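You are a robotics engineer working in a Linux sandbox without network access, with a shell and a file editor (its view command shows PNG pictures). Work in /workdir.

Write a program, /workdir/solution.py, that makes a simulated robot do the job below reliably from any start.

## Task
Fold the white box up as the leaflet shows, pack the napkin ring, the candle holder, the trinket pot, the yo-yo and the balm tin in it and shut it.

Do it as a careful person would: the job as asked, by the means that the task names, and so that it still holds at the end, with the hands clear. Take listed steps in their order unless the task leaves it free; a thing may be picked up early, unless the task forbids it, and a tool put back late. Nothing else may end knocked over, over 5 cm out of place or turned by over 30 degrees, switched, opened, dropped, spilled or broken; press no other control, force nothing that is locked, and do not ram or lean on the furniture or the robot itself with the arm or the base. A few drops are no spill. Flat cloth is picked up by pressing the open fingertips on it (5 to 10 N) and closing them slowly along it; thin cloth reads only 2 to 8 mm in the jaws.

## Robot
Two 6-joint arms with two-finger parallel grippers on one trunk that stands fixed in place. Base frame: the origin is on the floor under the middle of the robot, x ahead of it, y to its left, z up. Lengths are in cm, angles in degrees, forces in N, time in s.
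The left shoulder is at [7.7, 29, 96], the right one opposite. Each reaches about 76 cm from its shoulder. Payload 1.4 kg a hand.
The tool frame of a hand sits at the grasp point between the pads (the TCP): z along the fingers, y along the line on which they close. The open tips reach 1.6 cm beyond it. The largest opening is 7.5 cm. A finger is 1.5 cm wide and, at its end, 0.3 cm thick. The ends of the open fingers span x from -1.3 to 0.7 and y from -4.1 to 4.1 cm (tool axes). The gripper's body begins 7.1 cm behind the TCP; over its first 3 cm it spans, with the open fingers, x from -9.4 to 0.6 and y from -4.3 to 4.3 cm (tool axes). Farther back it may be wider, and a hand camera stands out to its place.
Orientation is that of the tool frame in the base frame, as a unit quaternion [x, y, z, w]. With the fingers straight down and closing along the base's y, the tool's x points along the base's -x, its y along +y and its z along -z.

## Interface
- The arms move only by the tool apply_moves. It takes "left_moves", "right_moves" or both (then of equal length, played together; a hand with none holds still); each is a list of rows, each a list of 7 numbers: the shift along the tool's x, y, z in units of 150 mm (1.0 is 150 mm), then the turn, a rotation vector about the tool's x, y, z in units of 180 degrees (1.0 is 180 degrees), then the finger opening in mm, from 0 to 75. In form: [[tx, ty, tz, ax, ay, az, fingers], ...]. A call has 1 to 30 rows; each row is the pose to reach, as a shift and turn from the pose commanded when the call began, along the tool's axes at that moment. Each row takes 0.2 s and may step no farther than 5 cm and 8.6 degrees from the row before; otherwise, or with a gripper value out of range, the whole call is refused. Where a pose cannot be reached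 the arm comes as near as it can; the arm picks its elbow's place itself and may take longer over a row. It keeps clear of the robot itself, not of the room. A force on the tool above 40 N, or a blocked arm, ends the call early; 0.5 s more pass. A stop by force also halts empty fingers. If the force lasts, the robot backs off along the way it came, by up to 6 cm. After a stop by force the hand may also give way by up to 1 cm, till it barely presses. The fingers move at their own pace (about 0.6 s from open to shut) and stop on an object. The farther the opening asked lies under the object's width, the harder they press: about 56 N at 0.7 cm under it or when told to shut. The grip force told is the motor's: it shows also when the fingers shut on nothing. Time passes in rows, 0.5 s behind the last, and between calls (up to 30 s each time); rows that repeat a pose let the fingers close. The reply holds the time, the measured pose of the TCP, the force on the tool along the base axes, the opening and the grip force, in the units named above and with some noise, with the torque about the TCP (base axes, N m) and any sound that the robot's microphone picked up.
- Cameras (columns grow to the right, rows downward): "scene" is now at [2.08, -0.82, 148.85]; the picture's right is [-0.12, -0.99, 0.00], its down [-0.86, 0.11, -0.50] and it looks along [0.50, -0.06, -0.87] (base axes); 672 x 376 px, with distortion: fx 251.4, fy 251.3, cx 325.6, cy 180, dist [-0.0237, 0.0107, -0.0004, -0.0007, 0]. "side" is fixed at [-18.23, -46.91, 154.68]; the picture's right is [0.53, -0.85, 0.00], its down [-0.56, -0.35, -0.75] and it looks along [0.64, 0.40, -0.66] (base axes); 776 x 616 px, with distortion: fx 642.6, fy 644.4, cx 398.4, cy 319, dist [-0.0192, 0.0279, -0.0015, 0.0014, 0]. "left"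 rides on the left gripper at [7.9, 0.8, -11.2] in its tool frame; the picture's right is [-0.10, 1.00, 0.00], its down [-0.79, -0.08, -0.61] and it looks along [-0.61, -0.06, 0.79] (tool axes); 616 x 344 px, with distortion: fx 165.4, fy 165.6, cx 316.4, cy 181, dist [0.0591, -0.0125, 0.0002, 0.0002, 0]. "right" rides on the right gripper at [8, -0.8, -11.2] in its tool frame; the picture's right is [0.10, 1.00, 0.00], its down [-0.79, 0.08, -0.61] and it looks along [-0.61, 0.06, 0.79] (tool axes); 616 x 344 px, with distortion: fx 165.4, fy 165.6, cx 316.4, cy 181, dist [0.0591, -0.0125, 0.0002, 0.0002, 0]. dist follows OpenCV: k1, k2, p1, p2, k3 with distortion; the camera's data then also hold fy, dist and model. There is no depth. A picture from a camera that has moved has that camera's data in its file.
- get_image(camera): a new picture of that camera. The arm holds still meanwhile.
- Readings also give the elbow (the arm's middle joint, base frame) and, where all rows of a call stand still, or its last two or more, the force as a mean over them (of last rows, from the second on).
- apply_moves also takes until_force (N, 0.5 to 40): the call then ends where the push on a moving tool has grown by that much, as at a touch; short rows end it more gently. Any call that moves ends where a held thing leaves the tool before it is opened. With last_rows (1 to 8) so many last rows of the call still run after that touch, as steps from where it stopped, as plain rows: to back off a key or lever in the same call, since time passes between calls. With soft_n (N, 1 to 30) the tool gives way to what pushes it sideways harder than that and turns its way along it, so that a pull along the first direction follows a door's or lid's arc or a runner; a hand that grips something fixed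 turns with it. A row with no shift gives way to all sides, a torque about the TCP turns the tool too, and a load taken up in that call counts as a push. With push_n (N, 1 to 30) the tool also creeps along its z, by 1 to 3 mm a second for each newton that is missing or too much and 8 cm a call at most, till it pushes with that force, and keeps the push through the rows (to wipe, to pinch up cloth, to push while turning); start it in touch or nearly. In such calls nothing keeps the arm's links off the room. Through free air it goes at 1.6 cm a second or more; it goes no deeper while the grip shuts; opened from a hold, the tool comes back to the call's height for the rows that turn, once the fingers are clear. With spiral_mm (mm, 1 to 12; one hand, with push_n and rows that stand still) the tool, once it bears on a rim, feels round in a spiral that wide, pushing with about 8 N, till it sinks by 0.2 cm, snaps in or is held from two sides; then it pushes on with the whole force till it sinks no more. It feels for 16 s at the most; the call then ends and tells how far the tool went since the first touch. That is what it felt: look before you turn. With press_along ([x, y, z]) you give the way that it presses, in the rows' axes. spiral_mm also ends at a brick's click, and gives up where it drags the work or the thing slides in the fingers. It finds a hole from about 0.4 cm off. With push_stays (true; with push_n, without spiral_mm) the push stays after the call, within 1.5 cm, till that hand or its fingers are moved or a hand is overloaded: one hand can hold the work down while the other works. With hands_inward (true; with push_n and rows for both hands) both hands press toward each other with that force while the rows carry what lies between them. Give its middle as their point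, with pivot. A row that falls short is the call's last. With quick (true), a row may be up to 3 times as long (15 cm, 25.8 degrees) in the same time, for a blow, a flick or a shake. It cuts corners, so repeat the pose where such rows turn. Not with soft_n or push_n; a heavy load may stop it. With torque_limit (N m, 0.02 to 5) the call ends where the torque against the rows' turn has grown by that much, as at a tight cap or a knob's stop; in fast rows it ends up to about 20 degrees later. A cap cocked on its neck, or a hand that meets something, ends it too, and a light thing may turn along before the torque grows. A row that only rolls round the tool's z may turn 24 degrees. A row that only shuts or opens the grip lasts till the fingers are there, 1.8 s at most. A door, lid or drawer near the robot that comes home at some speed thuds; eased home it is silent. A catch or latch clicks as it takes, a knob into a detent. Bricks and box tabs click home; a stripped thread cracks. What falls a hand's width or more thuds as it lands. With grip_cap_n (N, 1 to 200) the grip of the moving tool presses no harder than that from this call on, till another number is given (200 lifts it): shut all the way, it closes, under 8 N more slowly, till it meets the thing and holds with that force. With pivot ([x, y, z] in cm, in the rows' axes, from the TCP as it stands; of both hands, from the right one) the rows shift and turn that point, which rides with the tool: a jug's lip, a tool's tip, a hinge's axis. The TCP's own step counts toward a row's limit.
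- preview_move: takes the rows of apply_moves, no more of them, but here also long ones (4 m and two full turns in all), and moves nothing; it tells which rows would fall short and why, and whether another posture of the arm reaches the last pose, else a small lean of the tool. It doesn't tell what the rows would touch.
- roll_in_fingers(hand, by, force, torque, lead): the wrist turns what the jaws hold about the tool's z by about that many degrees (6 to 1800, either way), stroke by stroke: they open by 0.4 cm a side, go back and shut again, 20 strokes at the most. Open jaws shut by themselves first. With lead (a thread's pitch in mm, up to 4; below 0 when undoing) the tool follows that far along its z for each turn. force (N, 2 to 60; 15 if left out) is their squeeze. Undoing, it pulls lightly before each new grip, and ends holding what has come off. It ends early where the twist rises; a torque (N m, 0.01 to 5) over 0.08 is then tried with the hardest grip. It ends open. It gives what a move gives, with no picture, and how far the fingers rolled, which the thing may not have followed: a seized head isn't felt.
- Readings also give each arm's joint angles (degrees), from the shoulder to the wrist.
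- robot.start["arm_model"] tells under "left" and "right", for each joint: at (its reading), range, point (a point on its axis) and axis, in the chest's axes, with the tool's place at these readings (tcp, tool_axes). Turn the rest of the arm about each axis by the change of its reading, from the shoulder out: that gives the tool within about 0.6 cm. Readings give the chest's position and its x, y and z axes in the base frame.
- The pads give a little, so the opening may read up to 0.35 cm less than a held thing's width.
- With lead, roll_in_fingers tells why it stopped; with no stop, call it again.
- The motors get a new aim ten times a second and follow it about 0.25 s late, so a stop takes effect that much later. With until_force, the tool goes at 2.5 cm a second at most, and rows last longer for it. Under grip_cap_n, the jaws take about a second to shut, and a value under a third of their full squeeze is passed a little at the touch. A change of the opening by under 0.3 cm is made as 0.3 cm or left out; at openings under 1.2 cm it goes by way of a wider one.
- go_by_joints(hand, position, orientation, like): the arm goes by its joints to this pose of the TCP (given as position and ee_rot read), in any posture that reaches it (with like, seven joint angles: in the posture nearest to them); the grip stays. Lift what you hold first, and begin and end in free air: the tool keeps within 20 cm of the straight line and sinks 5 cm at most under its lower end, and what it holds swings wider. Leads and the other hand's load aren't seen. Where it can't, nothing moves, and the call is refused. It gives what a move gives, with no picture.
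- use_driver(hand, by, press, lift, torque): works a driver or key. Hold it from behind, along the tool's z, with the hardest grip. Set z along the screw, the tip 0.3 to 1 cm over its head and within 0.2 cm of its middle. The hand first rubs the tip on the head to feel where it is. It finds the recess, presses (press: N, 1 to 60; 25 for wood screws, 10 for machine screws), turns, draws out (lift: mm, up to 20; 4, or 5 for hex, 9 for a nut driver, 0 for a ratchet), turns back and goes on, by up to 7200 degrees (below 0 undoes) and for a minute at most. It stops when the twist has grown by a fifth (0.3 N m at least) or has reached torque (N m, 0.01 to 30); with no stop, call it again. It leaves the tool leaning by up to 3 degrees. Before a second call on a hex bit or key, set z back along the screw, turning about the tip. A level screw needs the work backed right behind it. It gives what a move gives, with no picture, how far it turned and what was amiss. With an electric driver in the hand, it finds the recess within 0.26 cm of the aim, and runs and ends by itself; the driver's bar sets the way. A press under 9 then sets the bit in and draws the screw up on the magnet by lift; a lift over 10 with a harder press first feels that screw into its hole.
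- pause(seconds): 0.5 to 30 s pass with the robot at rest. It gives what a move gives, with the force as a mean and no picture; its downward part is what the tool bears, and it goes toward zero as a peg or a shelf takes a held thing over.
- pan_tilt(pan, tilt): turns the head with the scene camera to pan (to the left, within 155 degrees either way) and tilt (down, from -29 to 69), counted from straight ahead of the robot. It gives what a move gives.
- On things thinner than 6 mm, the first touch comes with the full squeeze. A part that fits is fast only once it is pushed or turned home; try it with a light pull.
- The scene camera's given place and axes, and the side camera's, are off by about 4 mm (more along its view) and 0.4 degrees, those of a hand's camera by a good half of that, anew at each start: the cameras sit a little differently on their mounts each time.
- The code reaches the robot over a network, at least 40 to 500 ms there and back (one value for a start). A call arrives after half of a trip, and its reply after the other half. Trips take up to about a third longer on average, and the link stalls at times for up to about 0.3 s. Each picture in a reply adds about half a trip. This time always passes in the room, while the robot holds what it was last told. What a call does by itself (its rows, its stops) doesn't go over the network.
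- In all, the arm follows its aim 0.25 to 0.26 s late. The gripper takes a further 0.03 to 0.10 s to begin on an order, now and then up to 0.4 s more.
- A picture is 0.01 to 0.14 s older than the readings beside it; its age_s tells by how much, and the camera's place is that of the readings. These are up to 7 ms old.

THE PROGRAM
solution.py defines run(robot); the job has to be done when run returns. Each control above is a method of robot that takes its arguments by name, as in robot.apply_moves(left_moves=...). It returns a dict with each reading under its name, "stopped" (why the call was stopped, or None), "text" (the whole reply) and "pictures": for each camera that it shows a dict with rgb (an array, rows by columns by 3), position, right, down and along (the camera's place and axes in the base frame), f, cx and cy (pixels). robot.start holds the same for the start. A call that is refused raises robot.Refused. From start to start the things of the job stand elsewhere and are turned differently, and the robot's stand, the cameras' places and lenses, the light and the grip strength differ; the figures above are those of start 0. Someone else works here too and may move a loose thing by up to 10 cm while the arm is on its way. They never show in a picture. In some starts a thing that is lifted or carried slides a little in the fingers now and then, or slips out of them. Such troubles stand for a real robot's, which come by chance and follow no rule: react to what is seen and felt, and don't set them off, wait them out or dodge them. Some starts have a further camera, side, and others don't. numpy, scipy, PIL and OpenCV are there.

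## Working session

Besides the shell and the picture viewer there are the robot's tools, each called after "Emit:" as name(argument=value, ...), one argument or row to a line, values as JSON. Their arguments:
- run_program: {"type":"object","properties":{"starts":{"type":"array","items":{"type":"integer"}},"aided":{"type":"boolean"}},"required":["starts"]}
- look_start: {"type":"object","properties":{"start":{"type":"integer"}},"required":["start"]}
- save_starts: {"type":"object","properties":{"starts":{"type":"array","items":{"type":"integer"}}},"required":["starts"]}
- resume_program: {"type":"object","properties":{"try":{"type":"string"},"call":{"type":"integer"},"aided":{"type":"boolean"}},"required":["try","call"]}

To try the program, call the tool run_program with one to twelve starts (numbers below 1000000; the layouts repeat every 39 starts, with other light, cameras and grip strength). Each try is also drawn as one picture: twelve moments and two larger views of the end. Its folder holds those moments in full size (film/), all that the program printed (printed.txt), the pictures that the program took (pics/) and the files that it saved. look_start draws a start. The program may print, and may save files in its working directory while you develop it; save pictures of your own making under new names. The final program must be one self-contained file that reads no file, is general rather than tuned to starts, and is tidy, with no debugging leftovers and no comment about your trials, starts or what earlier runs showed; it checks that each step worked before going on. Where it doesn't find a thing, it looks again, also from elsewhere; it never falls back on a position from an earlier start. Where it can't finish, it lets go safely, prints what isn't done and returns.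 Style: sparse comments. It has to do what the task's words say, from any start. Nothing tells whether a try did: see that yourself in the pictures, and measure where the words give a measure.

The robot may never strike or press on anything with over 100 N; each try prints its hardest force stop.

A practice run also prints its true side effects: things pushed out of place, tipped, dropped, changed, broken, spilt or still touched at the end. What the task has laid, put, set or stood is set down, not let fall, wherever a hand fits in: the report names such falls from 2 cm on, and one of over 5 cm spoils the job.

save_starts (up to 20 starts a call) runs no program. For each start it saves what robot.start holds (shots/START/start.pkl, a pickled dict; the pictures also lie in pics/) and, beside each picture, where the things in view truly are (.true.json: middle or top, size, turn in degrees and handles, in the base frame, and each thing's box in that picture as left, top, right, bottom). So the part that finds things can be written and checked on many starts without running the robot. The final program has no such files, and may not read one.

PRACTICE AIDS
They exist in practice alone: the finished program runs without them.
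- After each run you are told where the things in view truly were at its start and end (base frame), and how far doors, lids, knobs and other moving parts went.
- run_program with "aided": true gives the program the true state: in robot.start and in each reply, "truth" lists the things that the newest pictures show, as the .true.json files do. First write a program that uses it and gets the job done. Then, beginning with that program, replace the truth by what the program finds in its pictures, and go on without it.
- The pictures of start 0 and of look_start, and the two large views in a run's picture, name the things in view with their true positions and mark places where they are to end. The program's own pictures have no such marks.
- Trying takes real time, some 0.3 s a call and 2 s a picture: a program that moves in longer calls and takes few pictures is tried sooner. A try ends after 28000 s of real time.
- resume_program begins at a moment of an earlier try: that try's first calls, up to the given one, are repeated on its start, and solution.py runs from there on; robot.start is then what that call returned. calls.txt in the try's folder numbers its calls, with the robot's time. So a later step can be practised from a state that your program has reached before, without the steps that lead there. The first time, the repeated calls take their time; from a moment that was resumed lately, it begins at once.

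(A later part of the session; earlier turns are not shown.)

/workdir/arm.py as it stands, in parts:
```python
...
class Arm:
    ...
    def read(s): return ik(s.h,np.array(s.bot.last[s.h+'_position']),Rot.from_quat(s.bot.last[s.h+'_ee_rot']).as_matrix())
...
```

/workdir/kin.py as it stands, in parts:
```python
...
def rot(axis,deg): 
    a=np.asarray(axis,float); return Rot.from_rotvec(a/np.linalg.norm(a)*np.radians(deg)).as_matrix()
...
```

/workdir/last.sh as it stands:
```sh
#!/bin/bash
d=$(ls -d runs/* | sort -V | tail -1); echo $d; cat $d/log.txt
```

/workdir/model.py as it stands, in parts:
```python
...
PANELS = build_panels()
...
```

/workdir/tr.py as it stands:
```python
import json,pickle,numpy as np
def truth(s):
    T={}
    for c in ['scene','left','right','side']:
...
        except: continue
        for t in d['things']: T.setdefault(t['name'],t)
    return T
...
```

```bash
cd /workdir && ./last.sh | cut -c1-170 | sed 's/dq \[[^]]*\]//; s/left aim \[[^]]*\]//' | tail -n +8
```

```text
    #7 dragged [37.4, 21.9, 74.1] 2.0 tilt 0 {}
TRY left side 0.2 8 14 8 -1 0.1
  press -0.7>0.1 xi -0.02 zi 0.07 w 5.98 N 0.0 P 7.5 tilt 0
  shut -1.0>0.1 xi 0.02 zi 0.05 w 5.24 N 7.5 P 14.1 tilt 0
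  shut -1.0>0.1 xi 0.02 zi 0.05 w 5.24 N 7.7 P 13.6 tilt 0
  hard -0.9>0.1 xi 0.08 zi 0.05 w 5.17 N 12.0 P 13.9 tilt 0
  4 4.5>5.7 xi 0.88 zi 0.14 w 4.44 N 9.0 P 10.2 tilt 0
  10 10.3>0.0 xi 0.98 zi 0.19 w 3.23 N 0.0 P 3.9 tilt 0
    #20 up [37.0, 21.8, 74.2] 2.0 tilt 0 {}
TRY left side -0.2 6 10 8 0 0.0
  press 0.5>0.0 xi 0.35 zi 0.11 w 5.7 N 0.0 P 4.7 tilt 0
  shut 0.5>-0.0 xi 1.41 zi 0.12 w 2.62 N 1.3 P 9.2 tilt 0
  shut 0.3>-0.0 xi 2.50 zi 0.12 w 0.0 N 40.4 P 10.1 tilt 0
  hard 0.4>-0.0 xi 2.51 zi 0.13 w 0.0 N 40.7 P 8.0 tilt 0
    #30 up [35.8, 21.6, 74.2] 1.0 tilt 0 {}
TRY left side 0.3 10 10 14 -2 -0.0
  press -1.5>0.0 xi -0.07 zi 0.05 w 6.27 N 0.1 P 11.0 tilt 0
  shut -2.0>-0.0 xi -0.08 zi 0.03 w 5.37 N 10.2 P 18.8 tilt 0
  shut -2.0>-0.0 xi -0.07 zi 0.03 w 5.35 N 10.1 P 19.2 tilt 0
  hard -2.0>-0.0 xi -0.07 zi 0.03 w 5.35 N 9.6 P 18.8 tilt 0
  4 4.1>5.8 xi 0.57 zi 0.08 w 4.8 N 7.6 P 10.4 tilt 0
  10 9.8>11.4 xi 0.53 zi 0.11 w 4.8 N 7.1 P 10.6 tilt 0
  18 17.8>19.1 xi 0.55 zi 0.22 w 4.77 N 7.0 P 7.8 tilt 0
  !! {} stopped in row 6 (left hand): the held thing left the tool; the commanded pose is now the measured one
  30 29.3>5.6 xi 1.26 zi 0.63 w 1.67 N 0.0 P 0.2 tilt 0
    #44 up [35.3, 21.5, 74.1] 0.0 tilt 0 {'ls': 5.5}
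TRY right side 0.2 8 14 8 -1 0.1
  press -1.4>0.1 xi -0.58 zi 0.05 w 6.16 N 0.0 P 5.5 tilt 0
  shut -1.6>0.5 xi -0.19 zi -0.01 w 5.21 N 6.2 P 8.5 tilt 0
  shut -1.6>0.5 xi -0.18 zi -0.01 w 5.21 N 6.3 P 8.9 tilt 0
  hard -1.0>1.7 xi 0.61 zi 0.03 w 4.38 N 9.4 P 9.3 tilt 0
  4 4.2>6.9 xi 0.56 zi 0.11 w 4.38 N 9.7 P 8.3 tilt 0
  10 10.4>12.9 xi 0.55 zi 0.15 w 4.38 N 9.3 P 8.9 tilt 0
  18 18.1>2.4 xi 0.59 zi 0.18 w 2.9 N 0.2 P 2.2 tilt 0
    #57 up [35.1, 21.5, 74.2] 0.0 tilt 0 {'ls': 5.6, 'rs': 2.6}
TRY right side -0.2 6 10 8 0 2.6
  press -0.3>2.6 xi 0.07 zi 0.04 w 5.54 N 0.0 P 7.2 tilt 0
  shut -0.1>3.1 xi 0.15 zi 0.05 w 4.82 N 5.8 P 7.4 tilt 0
  shut -0.1>3.2 xi 0.15 zi 0.05 w 4.82 N 5.3 P 6.4 tilt 0
  hard 0.2>4.2 xi 0.73 zi 0.08 w 4.29 N 9.1 P 8.1 tilt 0
  4 4.4>8.3 xi 0.69 zi 0.14 w 4.29 N 9.0 P 8.4 tilt 0
  10 10.1>14.0 xi 0.67 zi 0.19 w 4.29 N 9.2 P 9.0 tilt 0
  18 18.2>21.9 xi 0.62 zi 0.28 w 4.29 N 8.8 P 9.0 tilt 0
  30 29.3>6.5 xi 0.77 zi 0.33 w 2.53 N 0.1 P 1.8 tilt 0
    #71 up [35.2, 21.5, 74.1] 0.0 tilt 0 {'ls': 5.7, 'rs': 6.5}
TRY right side 0.3 10 10 14 -2 6.5
  press -2.4>6.5 xi -0.48 zi -0.03 w 6.29 N 0.1 P 9.7 tilt 0
  shut -3.0>6.6 xi -0.47 zi -0.07 w 5.41 N 11.9 P 14.5 tilt 0
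  shut -2.9>6.6 xi -0.47 zi -0.07 w 5.41 N 11.9 P 14.4 tilt 0
  hard -2.9>6.6 xi -0.47 zi -0.07 w 5.41 N 11.9 P 14.9 tilt 0
  4 2.4>12.4 xi -0.40 zi 0.01 w 5.35 N 8.1 P 11.3 tilt 0
  10 8.3>19.1 xi -0.43 zi -0.01 w 5.32 N 6.7 P 14.2 tilt 0
  18 16.4>27.1 xi -0.23 zi -0.01 w 5.04 N 7.3 P 16.3 tilt 0
  30 28.5>38.3 xi 0.02 zi 0.05 w 4.77 N 9.3 P 18.5 tilt 0
  45 44.7>54.5 xi -0.11 zi 0.16 w 4.73 N 6.0 P 18.6 tilt 0
    #86 up [36.7, 21.4, 74.2] -1.0 tilt 0 {'ls': 5.8, 'rs': 24.1, 'rbe': 1.2}
TRY inner wall 0.2 8 14 8 -1 -0.0
  press -1.3>0.0 xi -0.25 zi 0.19 w 5.98 N 0.0 P 8.8 tilt 0
  shut -1.6>0.4 xi -0.24 zi 0.15 w 5.26 N 7.4 P 11.2 tilt 0
  shut -1.6>0.4 xi -0.23 zi 0.15 w 5.26 N 8.1 P 11.3 tilt 0
  hard -1.3>1.1 xi -0.05 zi 0.14 w 5.02 N 11.2 P 12.6 tilt 0
  4 3.7>5.4 xi 0.40 zi 0.25 w 4.66 N 9.0 P 9.0 tilt 0
  10 9.6>10.3 xi 0.40 zi 0.29 w 4.66 N 8.8 P 10.9 tilt 0
  18 17.6>15.2 xi 0.44 zi 0.31 w 4.64 N 8.7 P 12.9 tilt 0
  30 29.1>2.2 xi 0.53 zi 0.40 w 2.86 N 0.2 P 5.0 tilt 0
    #100 up [36.7, 21.1, 74.2] -1.0 tilt 0 {'ls': 5.8, 'wt': -1.5, 'iw': 2.4, 'lbe': 1.3, 'rs': 24.0, 'rbe': 1.2}
TRY inner wall -0.2 6 10 8 0 2.4
  press -0.2>2.4 xi 0.02 zi 0.22 w 5.7 N 0.1 P 5.6 tilt 0
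  shut -0.1>3.0 xi 0.00 zi 0.19 w 4.99 N 9.3 P 9.2 tilt 0
  shut 0.0>3.1 xi 0.01 zi 0.19 w 4.99 N 8.9 P 7.8 tilt 0
  hard 0.0>3.1 xi 0.01 zi 0.19 w 4.99 N 8.6 P 8.8 tilt 0
  4 3.5>5.8 xi 0.07 zi 0.22 w 4.99 N 8.5 P 7.8 tilt 0
  10 9.5>11.1 xi 0.06 zi 0.22 w 4.97 N 7.7 P 11.4 tilt 0
  18 17.4>16.5 xi 0.12 zi 0.28 w 4.95 N 7.0 P 11.3 tilt 0
  30 29.2>3.1 xi 0.28 zi 0.41 w 3.52 N 0.0 P 3.6 tilt 0
    #114 up [36.7, 20.7, 74.2] -1.0 tilt 0 {'ls': 5.9, 'wt': -0.6, 'iw': 3.2, 'lbe': 1.2, 'rs': 24.0, 'rbe': 1.2}
TRY inner wall 0.3 10 10 14 -2 3.2
  press -2.1>3.2 xi -0.27 zi 0.15 w 5.98 N 0.0 P 13.0 tilt 0
  shut -2.1>4.0 xi -0.06 zi 0.11 w 5.06 N 10.3 P 16.0 tilt 0
  shut -2.1>4.0 xi -0.06 zi 0.11 w 5.06 N 10.1 P 16.1 tilt 0
  hard -2.1>4.0 xi -0.06 zi 0.11 w 5.06 N 9.6 P 16.2 tilt 0
  4 3.1>8.3 xi -0.02 zi 0.17 w 5.04 N 9.2 P 12.4 tilt 0
  10 9.0>13.5 xi -0.04 zi 0.18 w 5.04 N 8.6 P 14.8 tilt 0
  18 17.3>19.8 xi -0.02 zi 0.17 w 5.02 N 7.0 P 17.4 tilt 0
  30 29.3>31.3 xi 0.11 zi 0.23 w 4.84 N 7.9 P 18.5 tilt 0
  45 44.6>44.2 xi 0.10 zi 0.24 w 4.58 N 6.6 P 20.1 tilt 0
    #129 up [37.0, 20.2, 74.2] -2.0 tilt 0 {'ls': 5.9, 'wt': -1.2, 'iw': 18.0, 'lbe': 1.2, 'rs': 24.0, 'rbe': 1.2}
```

```bash
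cd /workdir
python3 - <<'E'
import tr,numpy as np
exec(open('kin.py').read()); exec(open('model.py').read())
I=['napkin ring','candle holder','trinket pot','yo-yo','balm tin']
out=np.vstack([np.array(v[3]) for v in PANELS.values()]).astype(np.float32)
hull=cv2.convexHull(out)
for yc in (14,18,22,26):
    n=[]
    for s in range(39):
        T=tr.truth(s); b=T['white box']; c0=np.array(b['centre'][:2]); k=0
        for i in I:
            if i not in T: continue
            p=np.array(T[i]['centre'][:2]); d=99
            for t in np.linspace(.15,1,8):
                c=c0+(np.array([38,yc])-c0)*t; q=rot(Z,-b['yaw']*(1-t))[:2,:2]@(p-c)
                d=min(d,-cv2.pointPolygonTest(hull,tuple(q.astype(float)),True)-(3.5 if t==1 else .5))
            k+=d<2.6
        n.append(k)
    print(yc,''.join(map(str,n)),np.mean(n).round(2))
print([tuple(np.round(tr.truth(s)['white box']['centre'][:2]).astype(int).tolist()) for s in range(39)])
E
```

```text
14 102032031321423211111221223222303333220 1.82
18 102022020221212100000011112112303222210 1.15
22 001022010200212100000011101101203212010 0.79
26 000020010100212000000001101101100110000 0.44
[(46, 22), (35, 13), (36, 27), (33, 15), (44, 25), (46, 24), (47, 9), (42, 28), (50, 14), (40, 25), (46, 26), (40, 16), (34, 34), (39, 32), (50, 19), (37, 23), (39, 12), (51, 19), (43, 14), (50, 16), (52, 9), (36, 15), (44, 18), (44, 21), (48, 15), (41, 20), (48, 22), (48, 20), (40, 22), (46, 20), (41, 31), (42, 12), (36, 30), (48, 29), (44, 31), (41, 26), (40, 24), (47, 14), (35, 18)]
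```

```bash
cd /workdir && ls && cat kin.py
```

```text
an1.py
an2.py
an3.py
an4.py
an5.py
an6.py
an7.py
arm.py
bot.py
cal.pkl
cals.py
cam.py
dry.py
e1.py
e10.py
e11.py
e12.py
e13.py
e2.py
e3.py
e4.py
e5.py
e6.py
e7.py
e8.py
e9.py
flatfit.py
harness.py
kin.py
last.sh
lay.py
lib0.py
mk.sh
model.py
mont.py
pics
prim.py
runs
shots
solution.py
start0
tr.py
v
import numpy as np
from scipy.spatial.transform import Rotation as Rot
SIDE={'left':1,'right':-1}
LIM=np.array([[-148,173],[-88,118],[2,175],[-88,88],[2,178],[-118,118.]])
def rot(axis,deg): 
    a=np.asarray(axis,float); return Rot.from_rotvec(a/np.linalg.norm(a)*np.radians(deg)).as_matrix()
def unit(v): v=np.asarray(v,float); return v/np.linalg.norm(v)
X,Y,Z=np.eye(3)
T0=np.array([[0,0,1.],[0,1,0],[-1,0,0]])
def fk(h,q,all=False):
    s=SIDE[h]; R=rot(Z,-s*q[0]); p=np.array([6,30.*s,96])+R@[2,0,0]; P=[p]
    R=R@rot(Y,q[1]); p=p+R@[0,0,26.4];P.append(p)
    R=R@rot(Y,q[2]-90); p=p+R@[24.5,0,6];P.append(p)
    R=R@rot(Y,q[3]); p=p+R@[7.4,0,0];P.append(p)
    R=R@rot(Z,s*(q[4]-90))@rot(X,-s*q[5]); p=p+R@[16.63,0,-4.4]
    return (p,R@T0,P) if all else (p,R@T0)
def ik(h,p,R):
    s=SIDE[h]; w=p-R@[4.4,0,16.63]-[6,30*s,96]
    a=np.arctan2(w[1],w[0]); M=rot(Z,-np.degrees(a))@R@T0.T
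    q5=np.degrees(np.arcsin(np.clip(M[1,0],-1,1))); pit=np.arctan2(-M[2,0],M[0,0]); q6=np.degrees(np.arctan2(-M[1,2],M[1,1]))
    r=np.hypot(w[0],w[1])-2-7.4*np.cos(pit); z=w[2]+7.4*np.sin(pit); d=np.hypot(r,z); L=np.hypot(24.5,6)
    c=(26.4**2+d*d-L*L)/(2*26.4*d)
    if abs(c)>1: return None
    q2=np.arctan2(r,z)-np.arccos(c)
    f=np.arctan2(26.4*np.cos(q2)-z,r-26.4*np.sin(q2))+np.arctan2(6,24.5)
    return np.array([-s*np.degrees(a),np.degrees(q2),np.degrees(f-q2)+90,np.degrees(pit-f),90+s*q5,-s*q6])
def margin(h,p,R):
    q=ik(h,np.asarray(p,float),R)
    return -99 if q is None else min((q-LIM[:,0]).min(),(LIM[:,1]-q).min())
def frame(z,y):
    z=unit(z); y=unit(np.asarray(y,float)-z*np.dot(y,z)); return np.c_[np.cross(y,z),y,z]
def down(yaw=0.): return rot(Z,yaw)@np.diag([-1.,1,-1])
def jacobian(h,q):
    p,R=fk(h,q); J=[]
    for d in np.eye(6)*.01:
        a,A=fk(h,q+d); J.append(np.r_[(a-p)/100,Rot.from_matrix(A@R.T).as_rotvec()]/np.radians(.01))
    return np.array(J).T
```

```bash
cd /workdir && cat arm.py && cat prim.py && cat mk.sh dry.py last.sh && cat harness.py 2>/dev/null
```

```text
import pickle, time, builtins
np.set_printoptions(precision=2,suppress=True,linewidth=170)
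LOG=open('log.txt','w')
def log(*a): builtins.print(*a,file=LOG,flush=True)
TIP=np.array([0,0,1.6])
LAG=np.array([.05,.22,.22,.5,.4,.4])
STIFF=np.array([350,350,350,35,20,20.])
def between(a,b,t):
    return a[0]+(b[0]-a[0])*t, a[1]@Rot.from_rotvec(Rot.from_matrix(a[1].T@b[1]).as_rotvec()*t).as_matrix()
def angle(A,B): return np.degrees(Rot.from_matrix(A.T@B).magnitude())
class Arm:
    def __init__(s,bot,h,cal):
        s.bot=bot; s.h=h; s.off=np.array(cal[:6]); s.shift=np.array(cal[6:9]); s.cmd=s.read(); s.lead=np.zeros(6); s.trim=np.zeros(6)
        s.g=min(75.,10*bot.last[h+'_width']); s.aim=s.pose(); s.q=s.joints(*s.aim); s.F=np.zeros(3); s.at=TIP
    def read(s): return ik(s.h,np.array(s.bot.last[s.h+'_position']),Rot.from_quat(s.bot.last[s.h+'_ee_rot']).as_matrix())
    def pose(s,q=None):
        p,R=fk(s.h,(s.read() if q is None else q)+s.off); return p+R@TIP+s.shift,R
    def joints(s,p,R):
        q=ik(s.h,p-R@TIP-s.shift,R)
        if q is None or min((q-s.off-LIM[:,0]).min(),(LIM[:,1]-q+s.off).min())<0: log('UNREACHABLE',s.h,p,q); s.bot.save(); raise RuntimeError('unreachable')
        return q-s.off
    def plan(s,way,step=3.,turn=7.,hold=0,F=None,g=None):
        poses=[]; a=s.aim; G=[]
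        if g is not None: s.g=g
        for b in way:
            if len(b)>2: s.g=b[2]
            b=(np.array(b[0],float),b[1])
            n=int(max(1,np.ceil(np.linalg.norm(b[0]-a[0])/step),np.ceil(angle(a[1],b[1])/turn)))
            poses+=[between(a,b,k/n) for k in range(1,n+1)]; a=b; G+=[s.g]*n
        poses+=[a]*hold; G+=[s.g]*hold; s.aim=a; rows=[]; F0=s.F; s.F=F0 if F is None else np.array(F,float)
        for k,p in enumerate(poses):
            q=s.joints(*p); s.lead=np.clip(s.lead+(q-s.q)*3,-LAG,LAG); s.q=q
            f=F0+(s.F-F0)*min(1,(k+1)/max(1,len(poses)-hold/2))
            rows.append(np.r_[q+s.lead+s.trim+(np.degrees(jacobian(s.h,q).T@np.r_[f,np.cross(p[1]@s.at/100,f)]/STIFF) if f.any() else 0),G[k]])
        return rows
    def path(s,way,step=3.,turn=7.,hold=0,F=None,g=None,**kw): return s.bot.play({s:s.plan(way,step,turn,hold,F,g)},**kw)
    def go(s,p=None,R=None,**kw): return s.path([(s.aim[0] if p is None else p,s.aim[1] if R is None else R)],**kw)
    def show(s,tag='',o=0):
        p,R=s.pose(); c,C=s.aim
        log(f"{s.bot.last['time_s']:6.1f} {tag} {s.h} aim",c-o,'err',p-c,'dq',s.read()-s.q,'F',s.bot.last[s.h+'_wrist_force'],'w',s.bot.last[s.h+'_width'],s.bot.last[s.h+'_finger_force'])
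class Bot:
    def __init__(s,robot,cal):
        s.r=robot; s.last=robot.start; s.rec=[]; s.T={}; s.note(robot.start); s.n=0
        s.L,s.R=Arm(s,'left',cal['left']),Arm(s,'right',cal['right'])
    def note(s,r):
        for t in r.get('truth',[]): s.T[t['name'].replace('white box ','')]=t
    def pic(s,c,tag=''):
        r=s.r.get_image(camera=c); s.note(r); p=r['pictures'][c]; s.n+=1
        s.rec.append(dict(tag=tag,cam=c,pic=p,read={k:v for k,v in s.last.items() if k not in('pictures','text','truth')},truth=r.get('truth')))
        return p
    def save(s): pickle.dump(s.rec,open('log.pkl','wb'))
    def play(s,plans,**kw):
        n=max(map(len,plans.values()))
        plans={a:r+r[-1:]*(n-len(r)) for a,r in plans.items()}
        for i in range(0,n,30):
            arg={}
            for a,qs in plans.items():
                p0,R0=fk(a.h,a.cmd); P=[fk(a.h,q) for q in qs[i:i+30]]; a.cmd=qs[i:i+30][-1][:6]
                arg[a.h+'_moves']=np.array([[*(R0.T@(p-p0)/15),*(Rot.from_matrix(R0.T@R).as_rotvec()/np.pi),q[6]] for (p,R),q in zip(P,qs[i:])]).tolist()
            s.last=s.r.apply_moves(**arg,**kw); s.note(s.last); s.n+=1
            for a in plans: s.rec.append(dict(tag='move',cam=None,h=a.h,cmd=a.cmd,read={k:v for k,v in s.last.items() if k not in('pictures','text','truth')}))
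            odd={k:v for k,v in s.last.items() if not k.startswith(('left_','right_','chest','head','time','text','truth','pictures','stop','arm_model')) and 'allow a turn' not in k and v}
            if odd or s.last['stopped']: log('  !!',odd,s.last['stopped'])
            if s.last['stopped']:
                for a in plans: a.cmd=a.q=a.read(); a.aim=a.pose()
                break
        return s.last
    def wait(s,t): s.last=s.r.pause(seconds=t); s.note(s.last); s.n+=1
    def angles(s,tag=''):
        b=s.T['white box']
        log('   ',f'#{s.n}',tag,b['centre'],b['yaw'],'tilt',b['tilt'],{''.join(w[0] for w in k.split()) if k!='lid' else k:t['now'] for k,t in s.T.items() if 'now' in t and abs(t['now'])>.5})
    def box(s):
        loc={'white box':(0,0),'back wall':(0,10.47),'front wall':(0,-10.47)}
        b=s.T['white box']; return np.array([*b['centre'][:2],74.]),rot(Z,b['yaw'])
    def now(s,n): return s.T.get(n,{}).get('now',0)
def drag(b,L,goal,yaw=0):
    c,B=b.box(); R0=B@down(0); L.at=TIP
    L.path([(c+Z*5,R0),(c+Z*1.2,R0)],g=70,hold=1); L.path([(c+Z*.3,R0)],step=.4); L.go(F=[0,0,-8],hold=3)
    for k in range(3):
        c,B=b.box(); D=rot(Z,yaw)@B.T; d=np.r_[goal,74]-c
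        if np.linalg.norm(d)<.4 and angle(D,np.eye(3))<1.5: break
        L.path([(L.aim[0]+d,D@L.aim[1])],step=1,turn=3,hold=2); L.show('drag'); b.angles()
    p,R=L.pose(); L.path([(p,R),(p+Z*5,R)],F=[0,0,0]); b.angles('dragged')
    if 'DRY' in globals(): b.T['white box'].update(centre=[*goal,74],yaw=yaw)
def pinch(b,L,name,at,out,length,inset,cap,P,angles,flip=1,seat=-3):
    c,B=b.box(); out=B@np.array(out,float); ax=np.cross(out,Z); R0=frame(-Z,out*flip); piv=c+B@np.array([*at,.3])-out*inset
    log('TRY',name,inset,cap,P,seat,b.now(name))
    def pose(th,w,dz=0):
        A=rot(ax,th); return piv+Z*dz+A@out*w/2,A@R0
    w=min(7.5,length+inset+.6)
    L.at=TIP; L.path([pose(seat,w,5),pose(seat,w,1)],g=w*10,hold=2,grip_cap_n=cap)
    L.trim=L.trim+.6*(L.q-L.read())*[1,1,1,0,0,0]
    L.path([pose(seat,w,0)],step=.4); L.go(F=[0,0,-P],hold=3)
    L.path([pose(seat,length+inset,0)],g=0,hold=8); b.pic('left')
    w=b.last['left_width']; L.at=TIP-flip*Y*w/2; top=0; w0=w; s=''
    for th in (seat,)+angles:
        if th!=seat: L.path([pose(th,w)],turn=2.5,hold=1)
        w=b.last['left_width']; a=b.now(name); p,R=L.pose(); u=R[:,1]*flip
        s+=f"\n  {np.degrees(np.arcsin(u[2])):.1f}>{a} zi {(p-u*w/2)[2]-74:.2f} slip {w*u[2]+.3-length*np.sin(np.radians(a)):.2f} w {w} N {b.last['left_finger_force']} P {b.last['left_wrist_force'][2]}"
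        if a<top-3 or w<length-1: break
        top=a
    log(s[1:])
    L.go(g=75,F=[0,0,0],hold=3); L.at=TIP
    L.path([pose(th*.8,7.5,2),pose(0,7.5,6)]); b.angles('up'); L.trim*=0
    return top
#!/bin/bash
# mk.sh exp.py [try call]
cat kin.py arm.py cals.py prim.py $1 > solution.py
if [ -n "$2" ]; then echo "RESUME=('$2',$3)" >> solution.py; else echo "RESUME=None" >> solution.py; fi
cat harness.py >> solution.py
import sys,pickle,os,copy,numpy as np
from scipy.spatial.transform import Rotation as Rot
import tr
s=int(sys.argv[1]); src=open('solution.py').read()
class Fake:
    class Refused(Exception): pass
    def __init__(f):
        f.start=tr.start(s); f.start['truth']=list(tr.truth(s).values())
        if G['RESUME']: f.start=dict(pickle.load(open(f"/workdir/runs/{G['RESUME'][0]}/tape.pkl",'rb'))[G['RESUME'][1]][2]); f.start.setdefault('pictures',{})
        f.now=dict(f.start); f.now.pop('truth',0); f.pics=tr.start(s)['pictures']
    def apply_moves(f,**kw):
        r=dict(f.now); r['stopped']=None
        for h in('left','right'):
            rows=kw.get(h+'_moves')
            if not rows: continue
            assert len(rows)<=30
            A=np.array([[0]*7]+rows); assert np.linalg.norm(np.diff(A[:,:3],axis=0),axis=1).max()*15<=5,'step'
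            Q=Rot.from_rotvec(A[:,3:6]*np.pi); assert np.degrees((Q[:-1].inv()*Q[1:]).magnitude()).max()<=8.6,'turn'
            R=Rot.from_quat(r[h+'_ee_rot']); r[h+'_position']=list(r[h+'_position']+R.apply(A[-1,:3]*15)); r[h+'_ee_rot']=list((R*Q[-1]).as_quat()); r[h+'_width']=A[-1,6]/10; n=len(rows)
        r['time_s']+=n*.2+.8; f.now=r; return r
    def get_image(f,camera): return dict(f.now,pictures={camera:f.pics[camera]})
    def pause(f,seconds): return f.now
    def pan_tilt(f,**k): return f.now
os.makedirs('/tmp/dry',exist_ok=True); os.chdir('/tmp/dry'); G={'DRY':1}; exec(compile(src,'/workdir/solution.py','exec'),G); f=Fake(); G['run'](f)
t=open('log.txt').read()
print('dry ok, t=',round(f.now['time_s']),'differs' if 'DIFFERS' in t else '') if 'Traceback' not in t else print('\n'.join(l for l in t.splitlines() if '^^' not in l and '~~' not in l and 'def ' not in l)[-1200:])
#!/bin/bash
d=$(ls -d runs/* | sort -V | tail -1); echo $d; cat $d/log.txt
class Tape:
    """dev only: records replies, and replays the first ones of an earlier try"""
    def __init__(s,robot):
        s.r=robot; s.Refused=robot.Refused; s.tape=[]; s.old=[]
        if RESUME: s.old=pickle.load(open(f'/workdir/runs/{RESUME[0]}/tape.pkl','rb'))[:RESUME[1]+1]
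        s.start=s.old[0][2] if s.old else robot.start; s.tape.append(('start',{},s.start))
    def __getattr__(s,name):
        def call(**kw):
            n=len(s.tape)
            if n<len(s.old):
                assert s.old[n][0]==name,(n,name,s.old[n][0]); r=s.old[n][2]
                for k,v in kw.items():
                    if k.endswith('moves') and (np.shape(v)!=np.shape(s.old[n][1].get(k)) or abs(np.array(v)-s.old[n][1][k]).max()>.004): log('REPLAY DIFFERS',n)
            else: r=getattr(s.r,name)(**kw)
            s.tape.append((name,kw,r)); return r
        return call
_run=run
def run(robot):
    t=Tape(robot)
    try: _run(t)
    except Exception:
        import traceback; log(traceback.format_exc()); print('CRASH')
    pickle.dump(t.tape,open('tape.pkl','wb'))
```

```bash
cd /workdir && cat e13.py; echo -----; cat e11.py; echo -----; cat model.py; echo ----; cat flatfit.py; echo ----; cat cals.py; cat cam.py mont.py tr.py
```

```text
def pinch2(b,L,name,at,out,length,inset,cap,cap2,P,angles,flip=1,seat=-1):
    c,B=b.box(); out=B@np.array(out,float); ax=np.cross(out,Z); R0=frame(-Z,out*flip); piv=c+B@np.array([*at,.3])-out*inset
    log('TRY',name,inset,cap,cap2,P,seat,b.now(name))
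    def pose(th,w,dz=0):
        A=rot(ax,th); return piv+Z*dz+A@out*w/2,A@R0
    def line(t):
        w=b.last['left_width']; p,R=L.pose(); u=R[:,1]*flip; cc,BB=b.box(); i=p-u*w/2
        log(f"  {t} {np.degrees(np.arcsin(u[2])):.1f}>{b.now(name)} xi {(i-cc-BB@[*at,0])@out:.2f} zi {i[2]-74:.2f} w {w} N {b.last['left_finger_force']} P {b.last['left_wrist_force'][2]} tilt {b.T['white box']['tilt']}")
    w=min(7.5,length+inset+.7)
    L.at=TIP; L.path([pose(seat,w,5),pose(seat,w,1)],g=w*10,hold=2,grip_cap_n=cap)
    L.trim=L.trim+.6*(L.q-L.read())*[1,1,1,0,0,0]
    L.path([pose(seat,w,0)],step=.4); L.at=TIP-flip*Y*w/2; L.go(F=[0,0,-P],hold=3); line('press')
    piv=c+B@np.array([*at,.1])+out*.4; w=length-.5
    L.path([pose(seat,w,0)],g=0,hold=8); line('shut'); L.go(hold=4); line('shut'); L.go(hold=4,grip_cap_n=cap2); line('hard'); b.pic('left')
    w=b.last['left_width']; L.at=TIP-flip*Y*w/2; top=0; th=0
    for th in angles if w>length-1.3 else ():
        L.path([pose(th,w)],turn=3,hold=1); line(th); a=b.now(name)
        if a<top-3 or b.last['left_width']<length-1.3: break
        top=a
    b.pic('left')
    L.go(g=75,F=[0,0,0],hold=3); L.at=TIP
    L.path([pose(th*.8,7.5,2),pose(0,7.5,6)]); b.angles('up'); L.trim*=0
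    return top
def run(robot):
    b=Bot(robot,CAL[28]); L,R=b.L,b.R
    drag(b,L,(37.5,22))
    A=(4,10,18,30,45)
    L.go(L.aim[0]+Z*2,down(-90))
    for n,at,out,l,fl in [('left side',(-7.65,0),-X,5.12,-1),('right side',(7.65,3),X,5.12,1),('inner wall',(-2,-13.69),-Y,5.06,-1)]:
        for ins,cap,cap2,P,seat in ((.2,8,14,8,-1),(-.2,6,10,8,0),(.3,10,10,14,-2)):
            if pinch2(b,L,n,at,out,l,ins,cap,cap2,P,A,fl,seat)>35: break
    b.pic('side'); b.save()
-----
def run(robot):
    b=Bot(robot,CAL[18]); L,R=b.L,b.R
    def pinch(name,at,out,length,inset,cap,P,angles,flip=1):
        c,B=b.box(); out=B@np.array(out,float); ax=np.cross(out,Z); R0=frame(-Z,out*flip); piv=c+B@np.array([*at,.3])-out*inset
        log('TRY',name,inset,cap,P)
        def pose(th,w,dz=0):
            A=rot(ax,th); return piv+Z*dz+A@out*w/2,A@R0
        w=min(7.5,length+inset+.6)
        L.at=TIP; L.path([pose(-3,w,4),pose(-3,w,1)],g=w*10,hold=2,grip_cap_n=cap)
        L.trim=L.trim+.6*(L.q-L.read())*[1,1,1,0,0,0]
        L.path([pose(-3,w,0)],step=.4); L.go(F=[0,0,-P],hold=3); L.show('press',c)
        L.path([pose(-3,length+inset,0)],g=0,hold=8); L.show('shut',c); b.pic('left')
        w=b.last['left_width']; L.at=TIP-flip*Y*w/2; top=0
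        for th in angles:
            L.path([pose(th,w)],turn=2.5,hold=1); w=b.last['left_width']; a=b.T[name]['now']; log(th,'->',a,'w',w,b.last['left_finger_force'],b.last['left_wrist_force'],b.last['left_torque'])
            if a<top-3 or w<length-.8: break
            top=a
        b.pic('left')
        L.go(g=75,F=[0,0,0],hold=3); b.angles('open')
        L.path([pose(th,7.5,3)]); b.angles('up'); L.trim*=0
        return top
    L.go(L.aim[0]-Z*6)
    pinch('left front ear',(-9.8,-7.57),-Y,6.08,.8,5,14,(2,7,12,17,25,35,45),-1); b.wait(3); b.angles('later'); L.go(L.aim[0]+Z*6,grip_cap_n=200)
    c,B=b.box(); L.at=TIP
    HL=rot(X,15)@down(0); HL=rot(X,-25)@down(0)
    L.path([(c+[-4,5,8],HL),(c+[-4,3,1.5],HL)],g=0,hold=1); L.go(c+[-4,3,.5],step=.4); L.go(F=[0,0,-12],hold=3); L.show('',c)
    c,B=b.box()
    def ear(a,r): return c+B@[-10,-7.57-r*np.cos(np.radians(a))-.4*np.sin(np.radians(a)),.15+r*np.sin(np.radians(a))-.3*np.cos(np.radians(a))*(a>90)],B@rot(X,45)@down(0)
    R.path([(c+[-8,-24,14],ear(0,0)[1]),ear(30,10),ear(5,8),ear(5,4.8)],step=2,g=0); b.angles('under')
    def show(t): log(t,b.T['left front ear']['now'],b.T['left side']['now'],b.last['right_wrist_force'],b.last['right_torque'])
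    for a in (30,60,90,110,130,150,170):
        R.path([ear(x,4.8) for x in range(10,a+1,10)]+[ear(a,4.8)],step=1,hold=2); show(f'in {a}')
        R.path([ear(x,4.8) for x in range(a,5,-10)],step=1.5); show('out')
        if a==90: b.pic('side')
    b.wait(15); b.angles('later'); b.pic('side')
    b.save()
-----
import cv2
from scipy.ndimage import map_coordinates
CARD = 0.3
def whole(half): return half + [(-x, y) for x, y in half[::-1]]
def build_panels():
    # name: parent, point on the crease, crease axis, outline in the flat blank
    P = {
        'floor': (None, None, None, whole([(7.65, -7.9), (7.65, 7.9)])),
        'front': ('floor', (0, -7.9), -X, whole([(7.75, -13.02), (7.75, -7.9)])),
        'rim': ('front', (0, -13.02), -X, whole([(7.4, -13.69), (7.4, -13.02)])),
        'inner': ('rim', (0, -13.69), -X, whole([(2.4, -18.75), (2.6, -19.03), (5.75, -19.03), (5.95, -18.75), (7.15, -18.75), (7.4, -13.69)])),
        'back': ('floor', (0, 7.9), X, whole([(7.65, 7.9), (7.65, 13.02)])),
        'lid': ('back', (0, 13.02), X, whole([(7.2, 13.02), (7.2, 27.8)])),
        'flap': ('lid', (0, 27.8), X, whole([(6.85, 27.8), (5.6, 32.05)])),
    }
    for s, n in ((-1, 'L'), (1, 'R')):
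        m = lambda pts: [(s * x, y) for x, y in pts][::s]
        P['side' + n] = ('floor', (s * 7.65, 0), -s * Y, m([(7.65, -7.57), (12.77, -7.57), (12.77, 7.57), (7.65, 7.57)]))
        P['fear' + n] = ('side' + n, (0, -7.57), -X, m([(7.95, -13.65), (11.6, -13.65), (12.6, -11.7), (12.6, -7.57), (7.95, -7.57)]))
        P['bear' + n] = ('side' + n, (0, 7.57), X, m([(7.95, 7.57), (12.6, 7.57), (12.6, 11.5), (11.6, 13.45), (7.95, 13.45)]))
        P['wing' + n] = ('lid', (s * 7.2, 0), -s * Y, m([(7.2, 13.7), (8.3, 14.1), (9.6, 15.1), (10.7, 16.6), (11.5, 18.2), (11.5, 25.5), (7.2, 27.2)]))
    return P
PANELS = build_panels()
def proj(c,P):
    Q=(np.asarray(P,float)-c['position'])@np.array([c['right'],c['down'],c['along']]).T
    x,y=Q[...,0]/Q[...,2],Q[...,1]/Q[...,2]; k1,k2,p1,p2,k3=c['dist']; r=x*x+y*y; d=1+k1*r+k2*r*r+k3*r**3
    return np.stack([c['f']*(x*d+2*p1*x*y+p2*(r+2*x*x))+c['cx'],c['fy']*(y*d+p1*(r+2*y*y)+2*p2*x*y)+c['cy']],-1)
----
exec(open('kin.py').read()); exec(open('model.py').read())
from scipy.optimize import least_squares
from cam import rect
import pickle
def inside(poly,pts):
    poly=np.array(poly); r=np.zeros(len(pts),bool)
    for a,b in zip(poly,np.roll(poly,-1,0)):
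        if a[1]!=b[1]: r^=((a[1]>pts[:,1])!=(b[1]>pts[:,1]))&(pts[:,0]<a[0]+(pts[:,1]-a[1])*(b[0]-a[0])/(b[1]-a[1]))
    return r
def outline():
    P=[];N=[]
    for n,(_,_,_,poly) in PANELS.items():
        poly=np.array(poly)
        for a,b in zip(poly,np.roll(poly,-1,0)):
            L=np.linalg.norm(b-a)
            if L<.5: continue
            for t in np.arange(.2,L-.19,.3): P.append(a+(b-a)*t/L); N.append([(b-a)[1]/L,-(b-a)[0]/L])
    P=np.array(P);N=np.array(N); k=np.ones(len(P),bool)
    for n,v in PANELS.items(): k&=~inside(v[3],P+N*.5)
    return P[k],N[k]
def moved(c,x):
    R=Rot.from_rotvec(np.radians(x[3:])).as_matrix(); d=dict(c); d['position']=c['position']+x[:3]
    for k in('right','down','along'): d[k]=R@c[k]
    return d
def fitcam(c,o,yaw,x0=None):
    P,N=outline(); R=rot(Z,yaw); W=np.c_[P,0*P[:,0]]@R.T+o; WN=np.c_[N,0*N[:,0]]@R.T
    g=cv2.GaussianBlur(c['rgb'][...,2].astype(np.float32),(0,0),.7); x=np.zeros(6) if x0 is None else x0; H,Wd=g.shape
    for rad in [25,18,10,6,3,2,2]:
        d=moved(c,x); uv=proj(d,W); T=np.cross(WN,Z); t=proj(d,W+.05*T)-uv; n=np.c_[-t[:,1],t[:,0]]; n/=np.linalg.norm(n,axis=1)[:,None]
        n*=np.sign(np.sum(n*(proj(d,W+.05*WN)-uv),1))[:,None]
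        Q=(W-d['position']); ok=(uv[:,0]>3)&(uv[:,0]<Wd-4)&(uv[:,1]>3)&(uv[:,1]<H-4)&(Q@d['along']>.38*np.linalg.norm(Q,axis=1))
        s=np.arange(-rad-3,rad+3.01,.25); pts=uv[:,None]+s[None,:,None]*n[:,None]
        I=map_coordinates(g,[pts[...,1],pts[...,0]],order=1,mode='nearest'); G=I[:,:-8]-I[:,8:]; sm=s[4:-4]
        j=G[:,8:-8].argmax(1)+8; i=np.arange(len(j)); ok&=G[i,j]>30
        rr=map_coordinates(c['rgb'][...,0].astype(float),[(uv+(sm[j]+4)[:,None]*n)[:,1],(uv+(sm[j]+4)[:,None]*n)[:,0]],order=1,mode='nearest'); ok&=rr>70
        w=np.clip(np.stack([G[i,j+k] for k in range(-4,5)],1)-.6*G[i,j][:,None],0,None); off=sm[j]+.25*(w@np.arange(-4,5))/(w.sum(1)+1e-9)
        tgt=uv+off[:,None]*n
        f=lambda x:np.r_[np.sum((proj(moved(c,x),W[ok])-tgt[ok])*n[ok],1),x[:3]*.3,x[3:]*.1]
        x=least_squares(f,x,loss='cauchy',f_scale=max(.5,rad/5)).x
    r=f(x)[:-6]
    return x,np.median(abs(r)),ok.sum()
if __name__=='__main__':
    np.set_printoptions(precision=2,suppress=True,linewidth=170)
    from mont import *
    log=pickle.load(open('runs/004_start18/log.pkl','rb')); ims=[]
    o=np.array([43.16,14.33,74.3])
    for e in log:
        if e['tag']=='leaflet' or e['cam']=='side': continue
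        c=e['pic']; x,m,n=fitcam(c,o,-.1); h=e['cam']
        p=np.array(e['read'][h+'_position']); R=Rot.from_quat(e['read'][h+'_ee_rot']).as_matrix(); D=Rot.from_rotvec(np.radians(x[3:])).as_matrix()
        tip=p+R[:,2]*1.6; dt=c['position']+x[:3]+D@(tip-c['position'])-tip
        print(h,p,'cam',x[:3],'rot',x[3:],'tool',R.T@x[3:],'tip',dt,'tool',R.T@dt,round(m,2),n)
        d=moved(c,x); im=rect(d,o,rot(Z,-.1)@X,rot(Z,-.1)@Y,(-14,14),(-20,33),24).copy()
        for v in PANELS.values(): cv2.polylines(im,[np.round((np.array(v[3])*[1,-1]+[14,33])*24).astype(np.int32)],True,(255,0,0),1)
        ims.append(im)
    mont([ims[0],ims[7],ims[10]],3)
----
CAL={18: {'left': [0.741, -0.244, 0.03, -4.43, 1.472, -0.304, -1.821, 0.251, 0.041, -0.011, 0.03, -0.153, -0.505, -0.104, -0.012], 'right': [0.236, 0.754, -0.234, 2.084, 1.64, -0.749, 0.791, 0.081, 0.123, 0.16, 0.251, -0.058, -0.102, -0.05, -0.052]}, 22: {'left': [-0.732, -0.115, 0.439, 3.462, -1.082, 1.528, 1.635, 0.136, -0.394, -0.095, -0.068, 0.042, 0.055, 0.115, 0.023], 'right': [-0.223, 1.941, -0.988, 3.744, 0.011, -2.263, 1.251, -0.33, 0.127, -0.046, 0.051, -0.14, -0.364, -0.518, -0.017]}, 28: {'left': [-0.021, -0.246, 0.906, 1.298, 0.952, 2.101, 1.039, 0.042, -0.093, -0.152, -0.033, -0.243, -0.023, -0.121, 0.01], 'right': [0.873, 0.187, 0.173, 0.855, 3.566, 2.615, 0.411, 0.139, 0.169, 0.112, -0.024, -0.017, -0.052, -0.024, 0.007]}, 1: {'left': [0.401, -0.663, 2.195, 1.025, 1.768, 4.613, 1.813, 0.021, 0.211, 0.073, -0.081, -0.49, 0.17, 0.015, 0.027], 'right': [-1.182, 0.369, 0.72, -1.691, -2.577, -1.053, -0.593, -0.057, 0.016, -0.112, -0.0, -0.122, -0.077, -0.503, 0.004]}}
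import numpy as np, cv2, json
from PIL import Image
def load(path):
    d=json.load(open(path[:-4]+'.json')); d={k:(np.array(v,float) if isinstance(v,list) else v) for k,v in d.items()}
    d['rgb']=np.array(Image.open(path).convert('RGB')); return d
def proj(c,P):
    X=(np.asarray(P,float)-c['position'])@np.array([c['right'],c['down'],c['along']]).T
    x,y=X[...,0]/X[...,2],X[...,1]/X[...,2]; k1,k2,p1,p2,k3=c['dist']; r=x*x+y*y; d=1+k1*r+k2*r*r+k3*r**3
    return np.stack([c['f']*(x*d+2*p1*x*y+p2*(r+2*x*x))+c['cx'],c['fy']*(y*d+p1*(r+2*y*y)+2*p2*x*y)+c['cy']],-1)
def rect(c,o,ex,ey,xr,yr,k):
    xs=np.arange(xr[0],xr[1],1/k);ys=np.arange(yr[1],yr[0],-1/k)
    P=o+xs[None,:,None]*ex+ys[:,None,None]*ey
    uv=proj(c,P).astype(np.float32)
    return cv2.remap(c['rgb'],uv[...,0],uv[...,1],cv2.INTER_CUBIC)
import sys,glob
from PIL import Image, ImageDraw
def mont(ims,cols,out='v/a.png',k=1,labels=None):
    ims=[Image.open(i) if isinstance(i,str) else (i if isinstance(i,Image.Image) else Image.fromarray(i)) for i in ims]
    ims=[i.resize((int(i.width*k),int(i.height*k)),Image.LANCZOS) for i in ims]
    w=max(i.width for i in ims);h=max(i.height for i in ims)
    W=Image.new('RGB',(w*cols,h*((len(ims)+cols-1)//cols)))
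    for j,i in enumerate(ims):
        W.paste(i,(w*(j%cols),h*(j//cols)))
        if labels: ImageDraw.Draw(W).text((w*(j%cols)+3,h*(j//cols)+2),str(labels[j]),fill=(255,255,0))
    W.save(out)
import json,pickle,numpy as np
def truth(s):
    T={}
    for c in ['scene','left','right','side']:
        try: d=json.load(open(f'/workdir/shots/{s}/pics/000_{c}.true.json'))
        except: continue
        for t in d['things']: T.setdefault(t['name'],t)
    return T
def start(s): return pickle.load(open(f'/workdir/shots/{s}/start.pkl','rb'))
```

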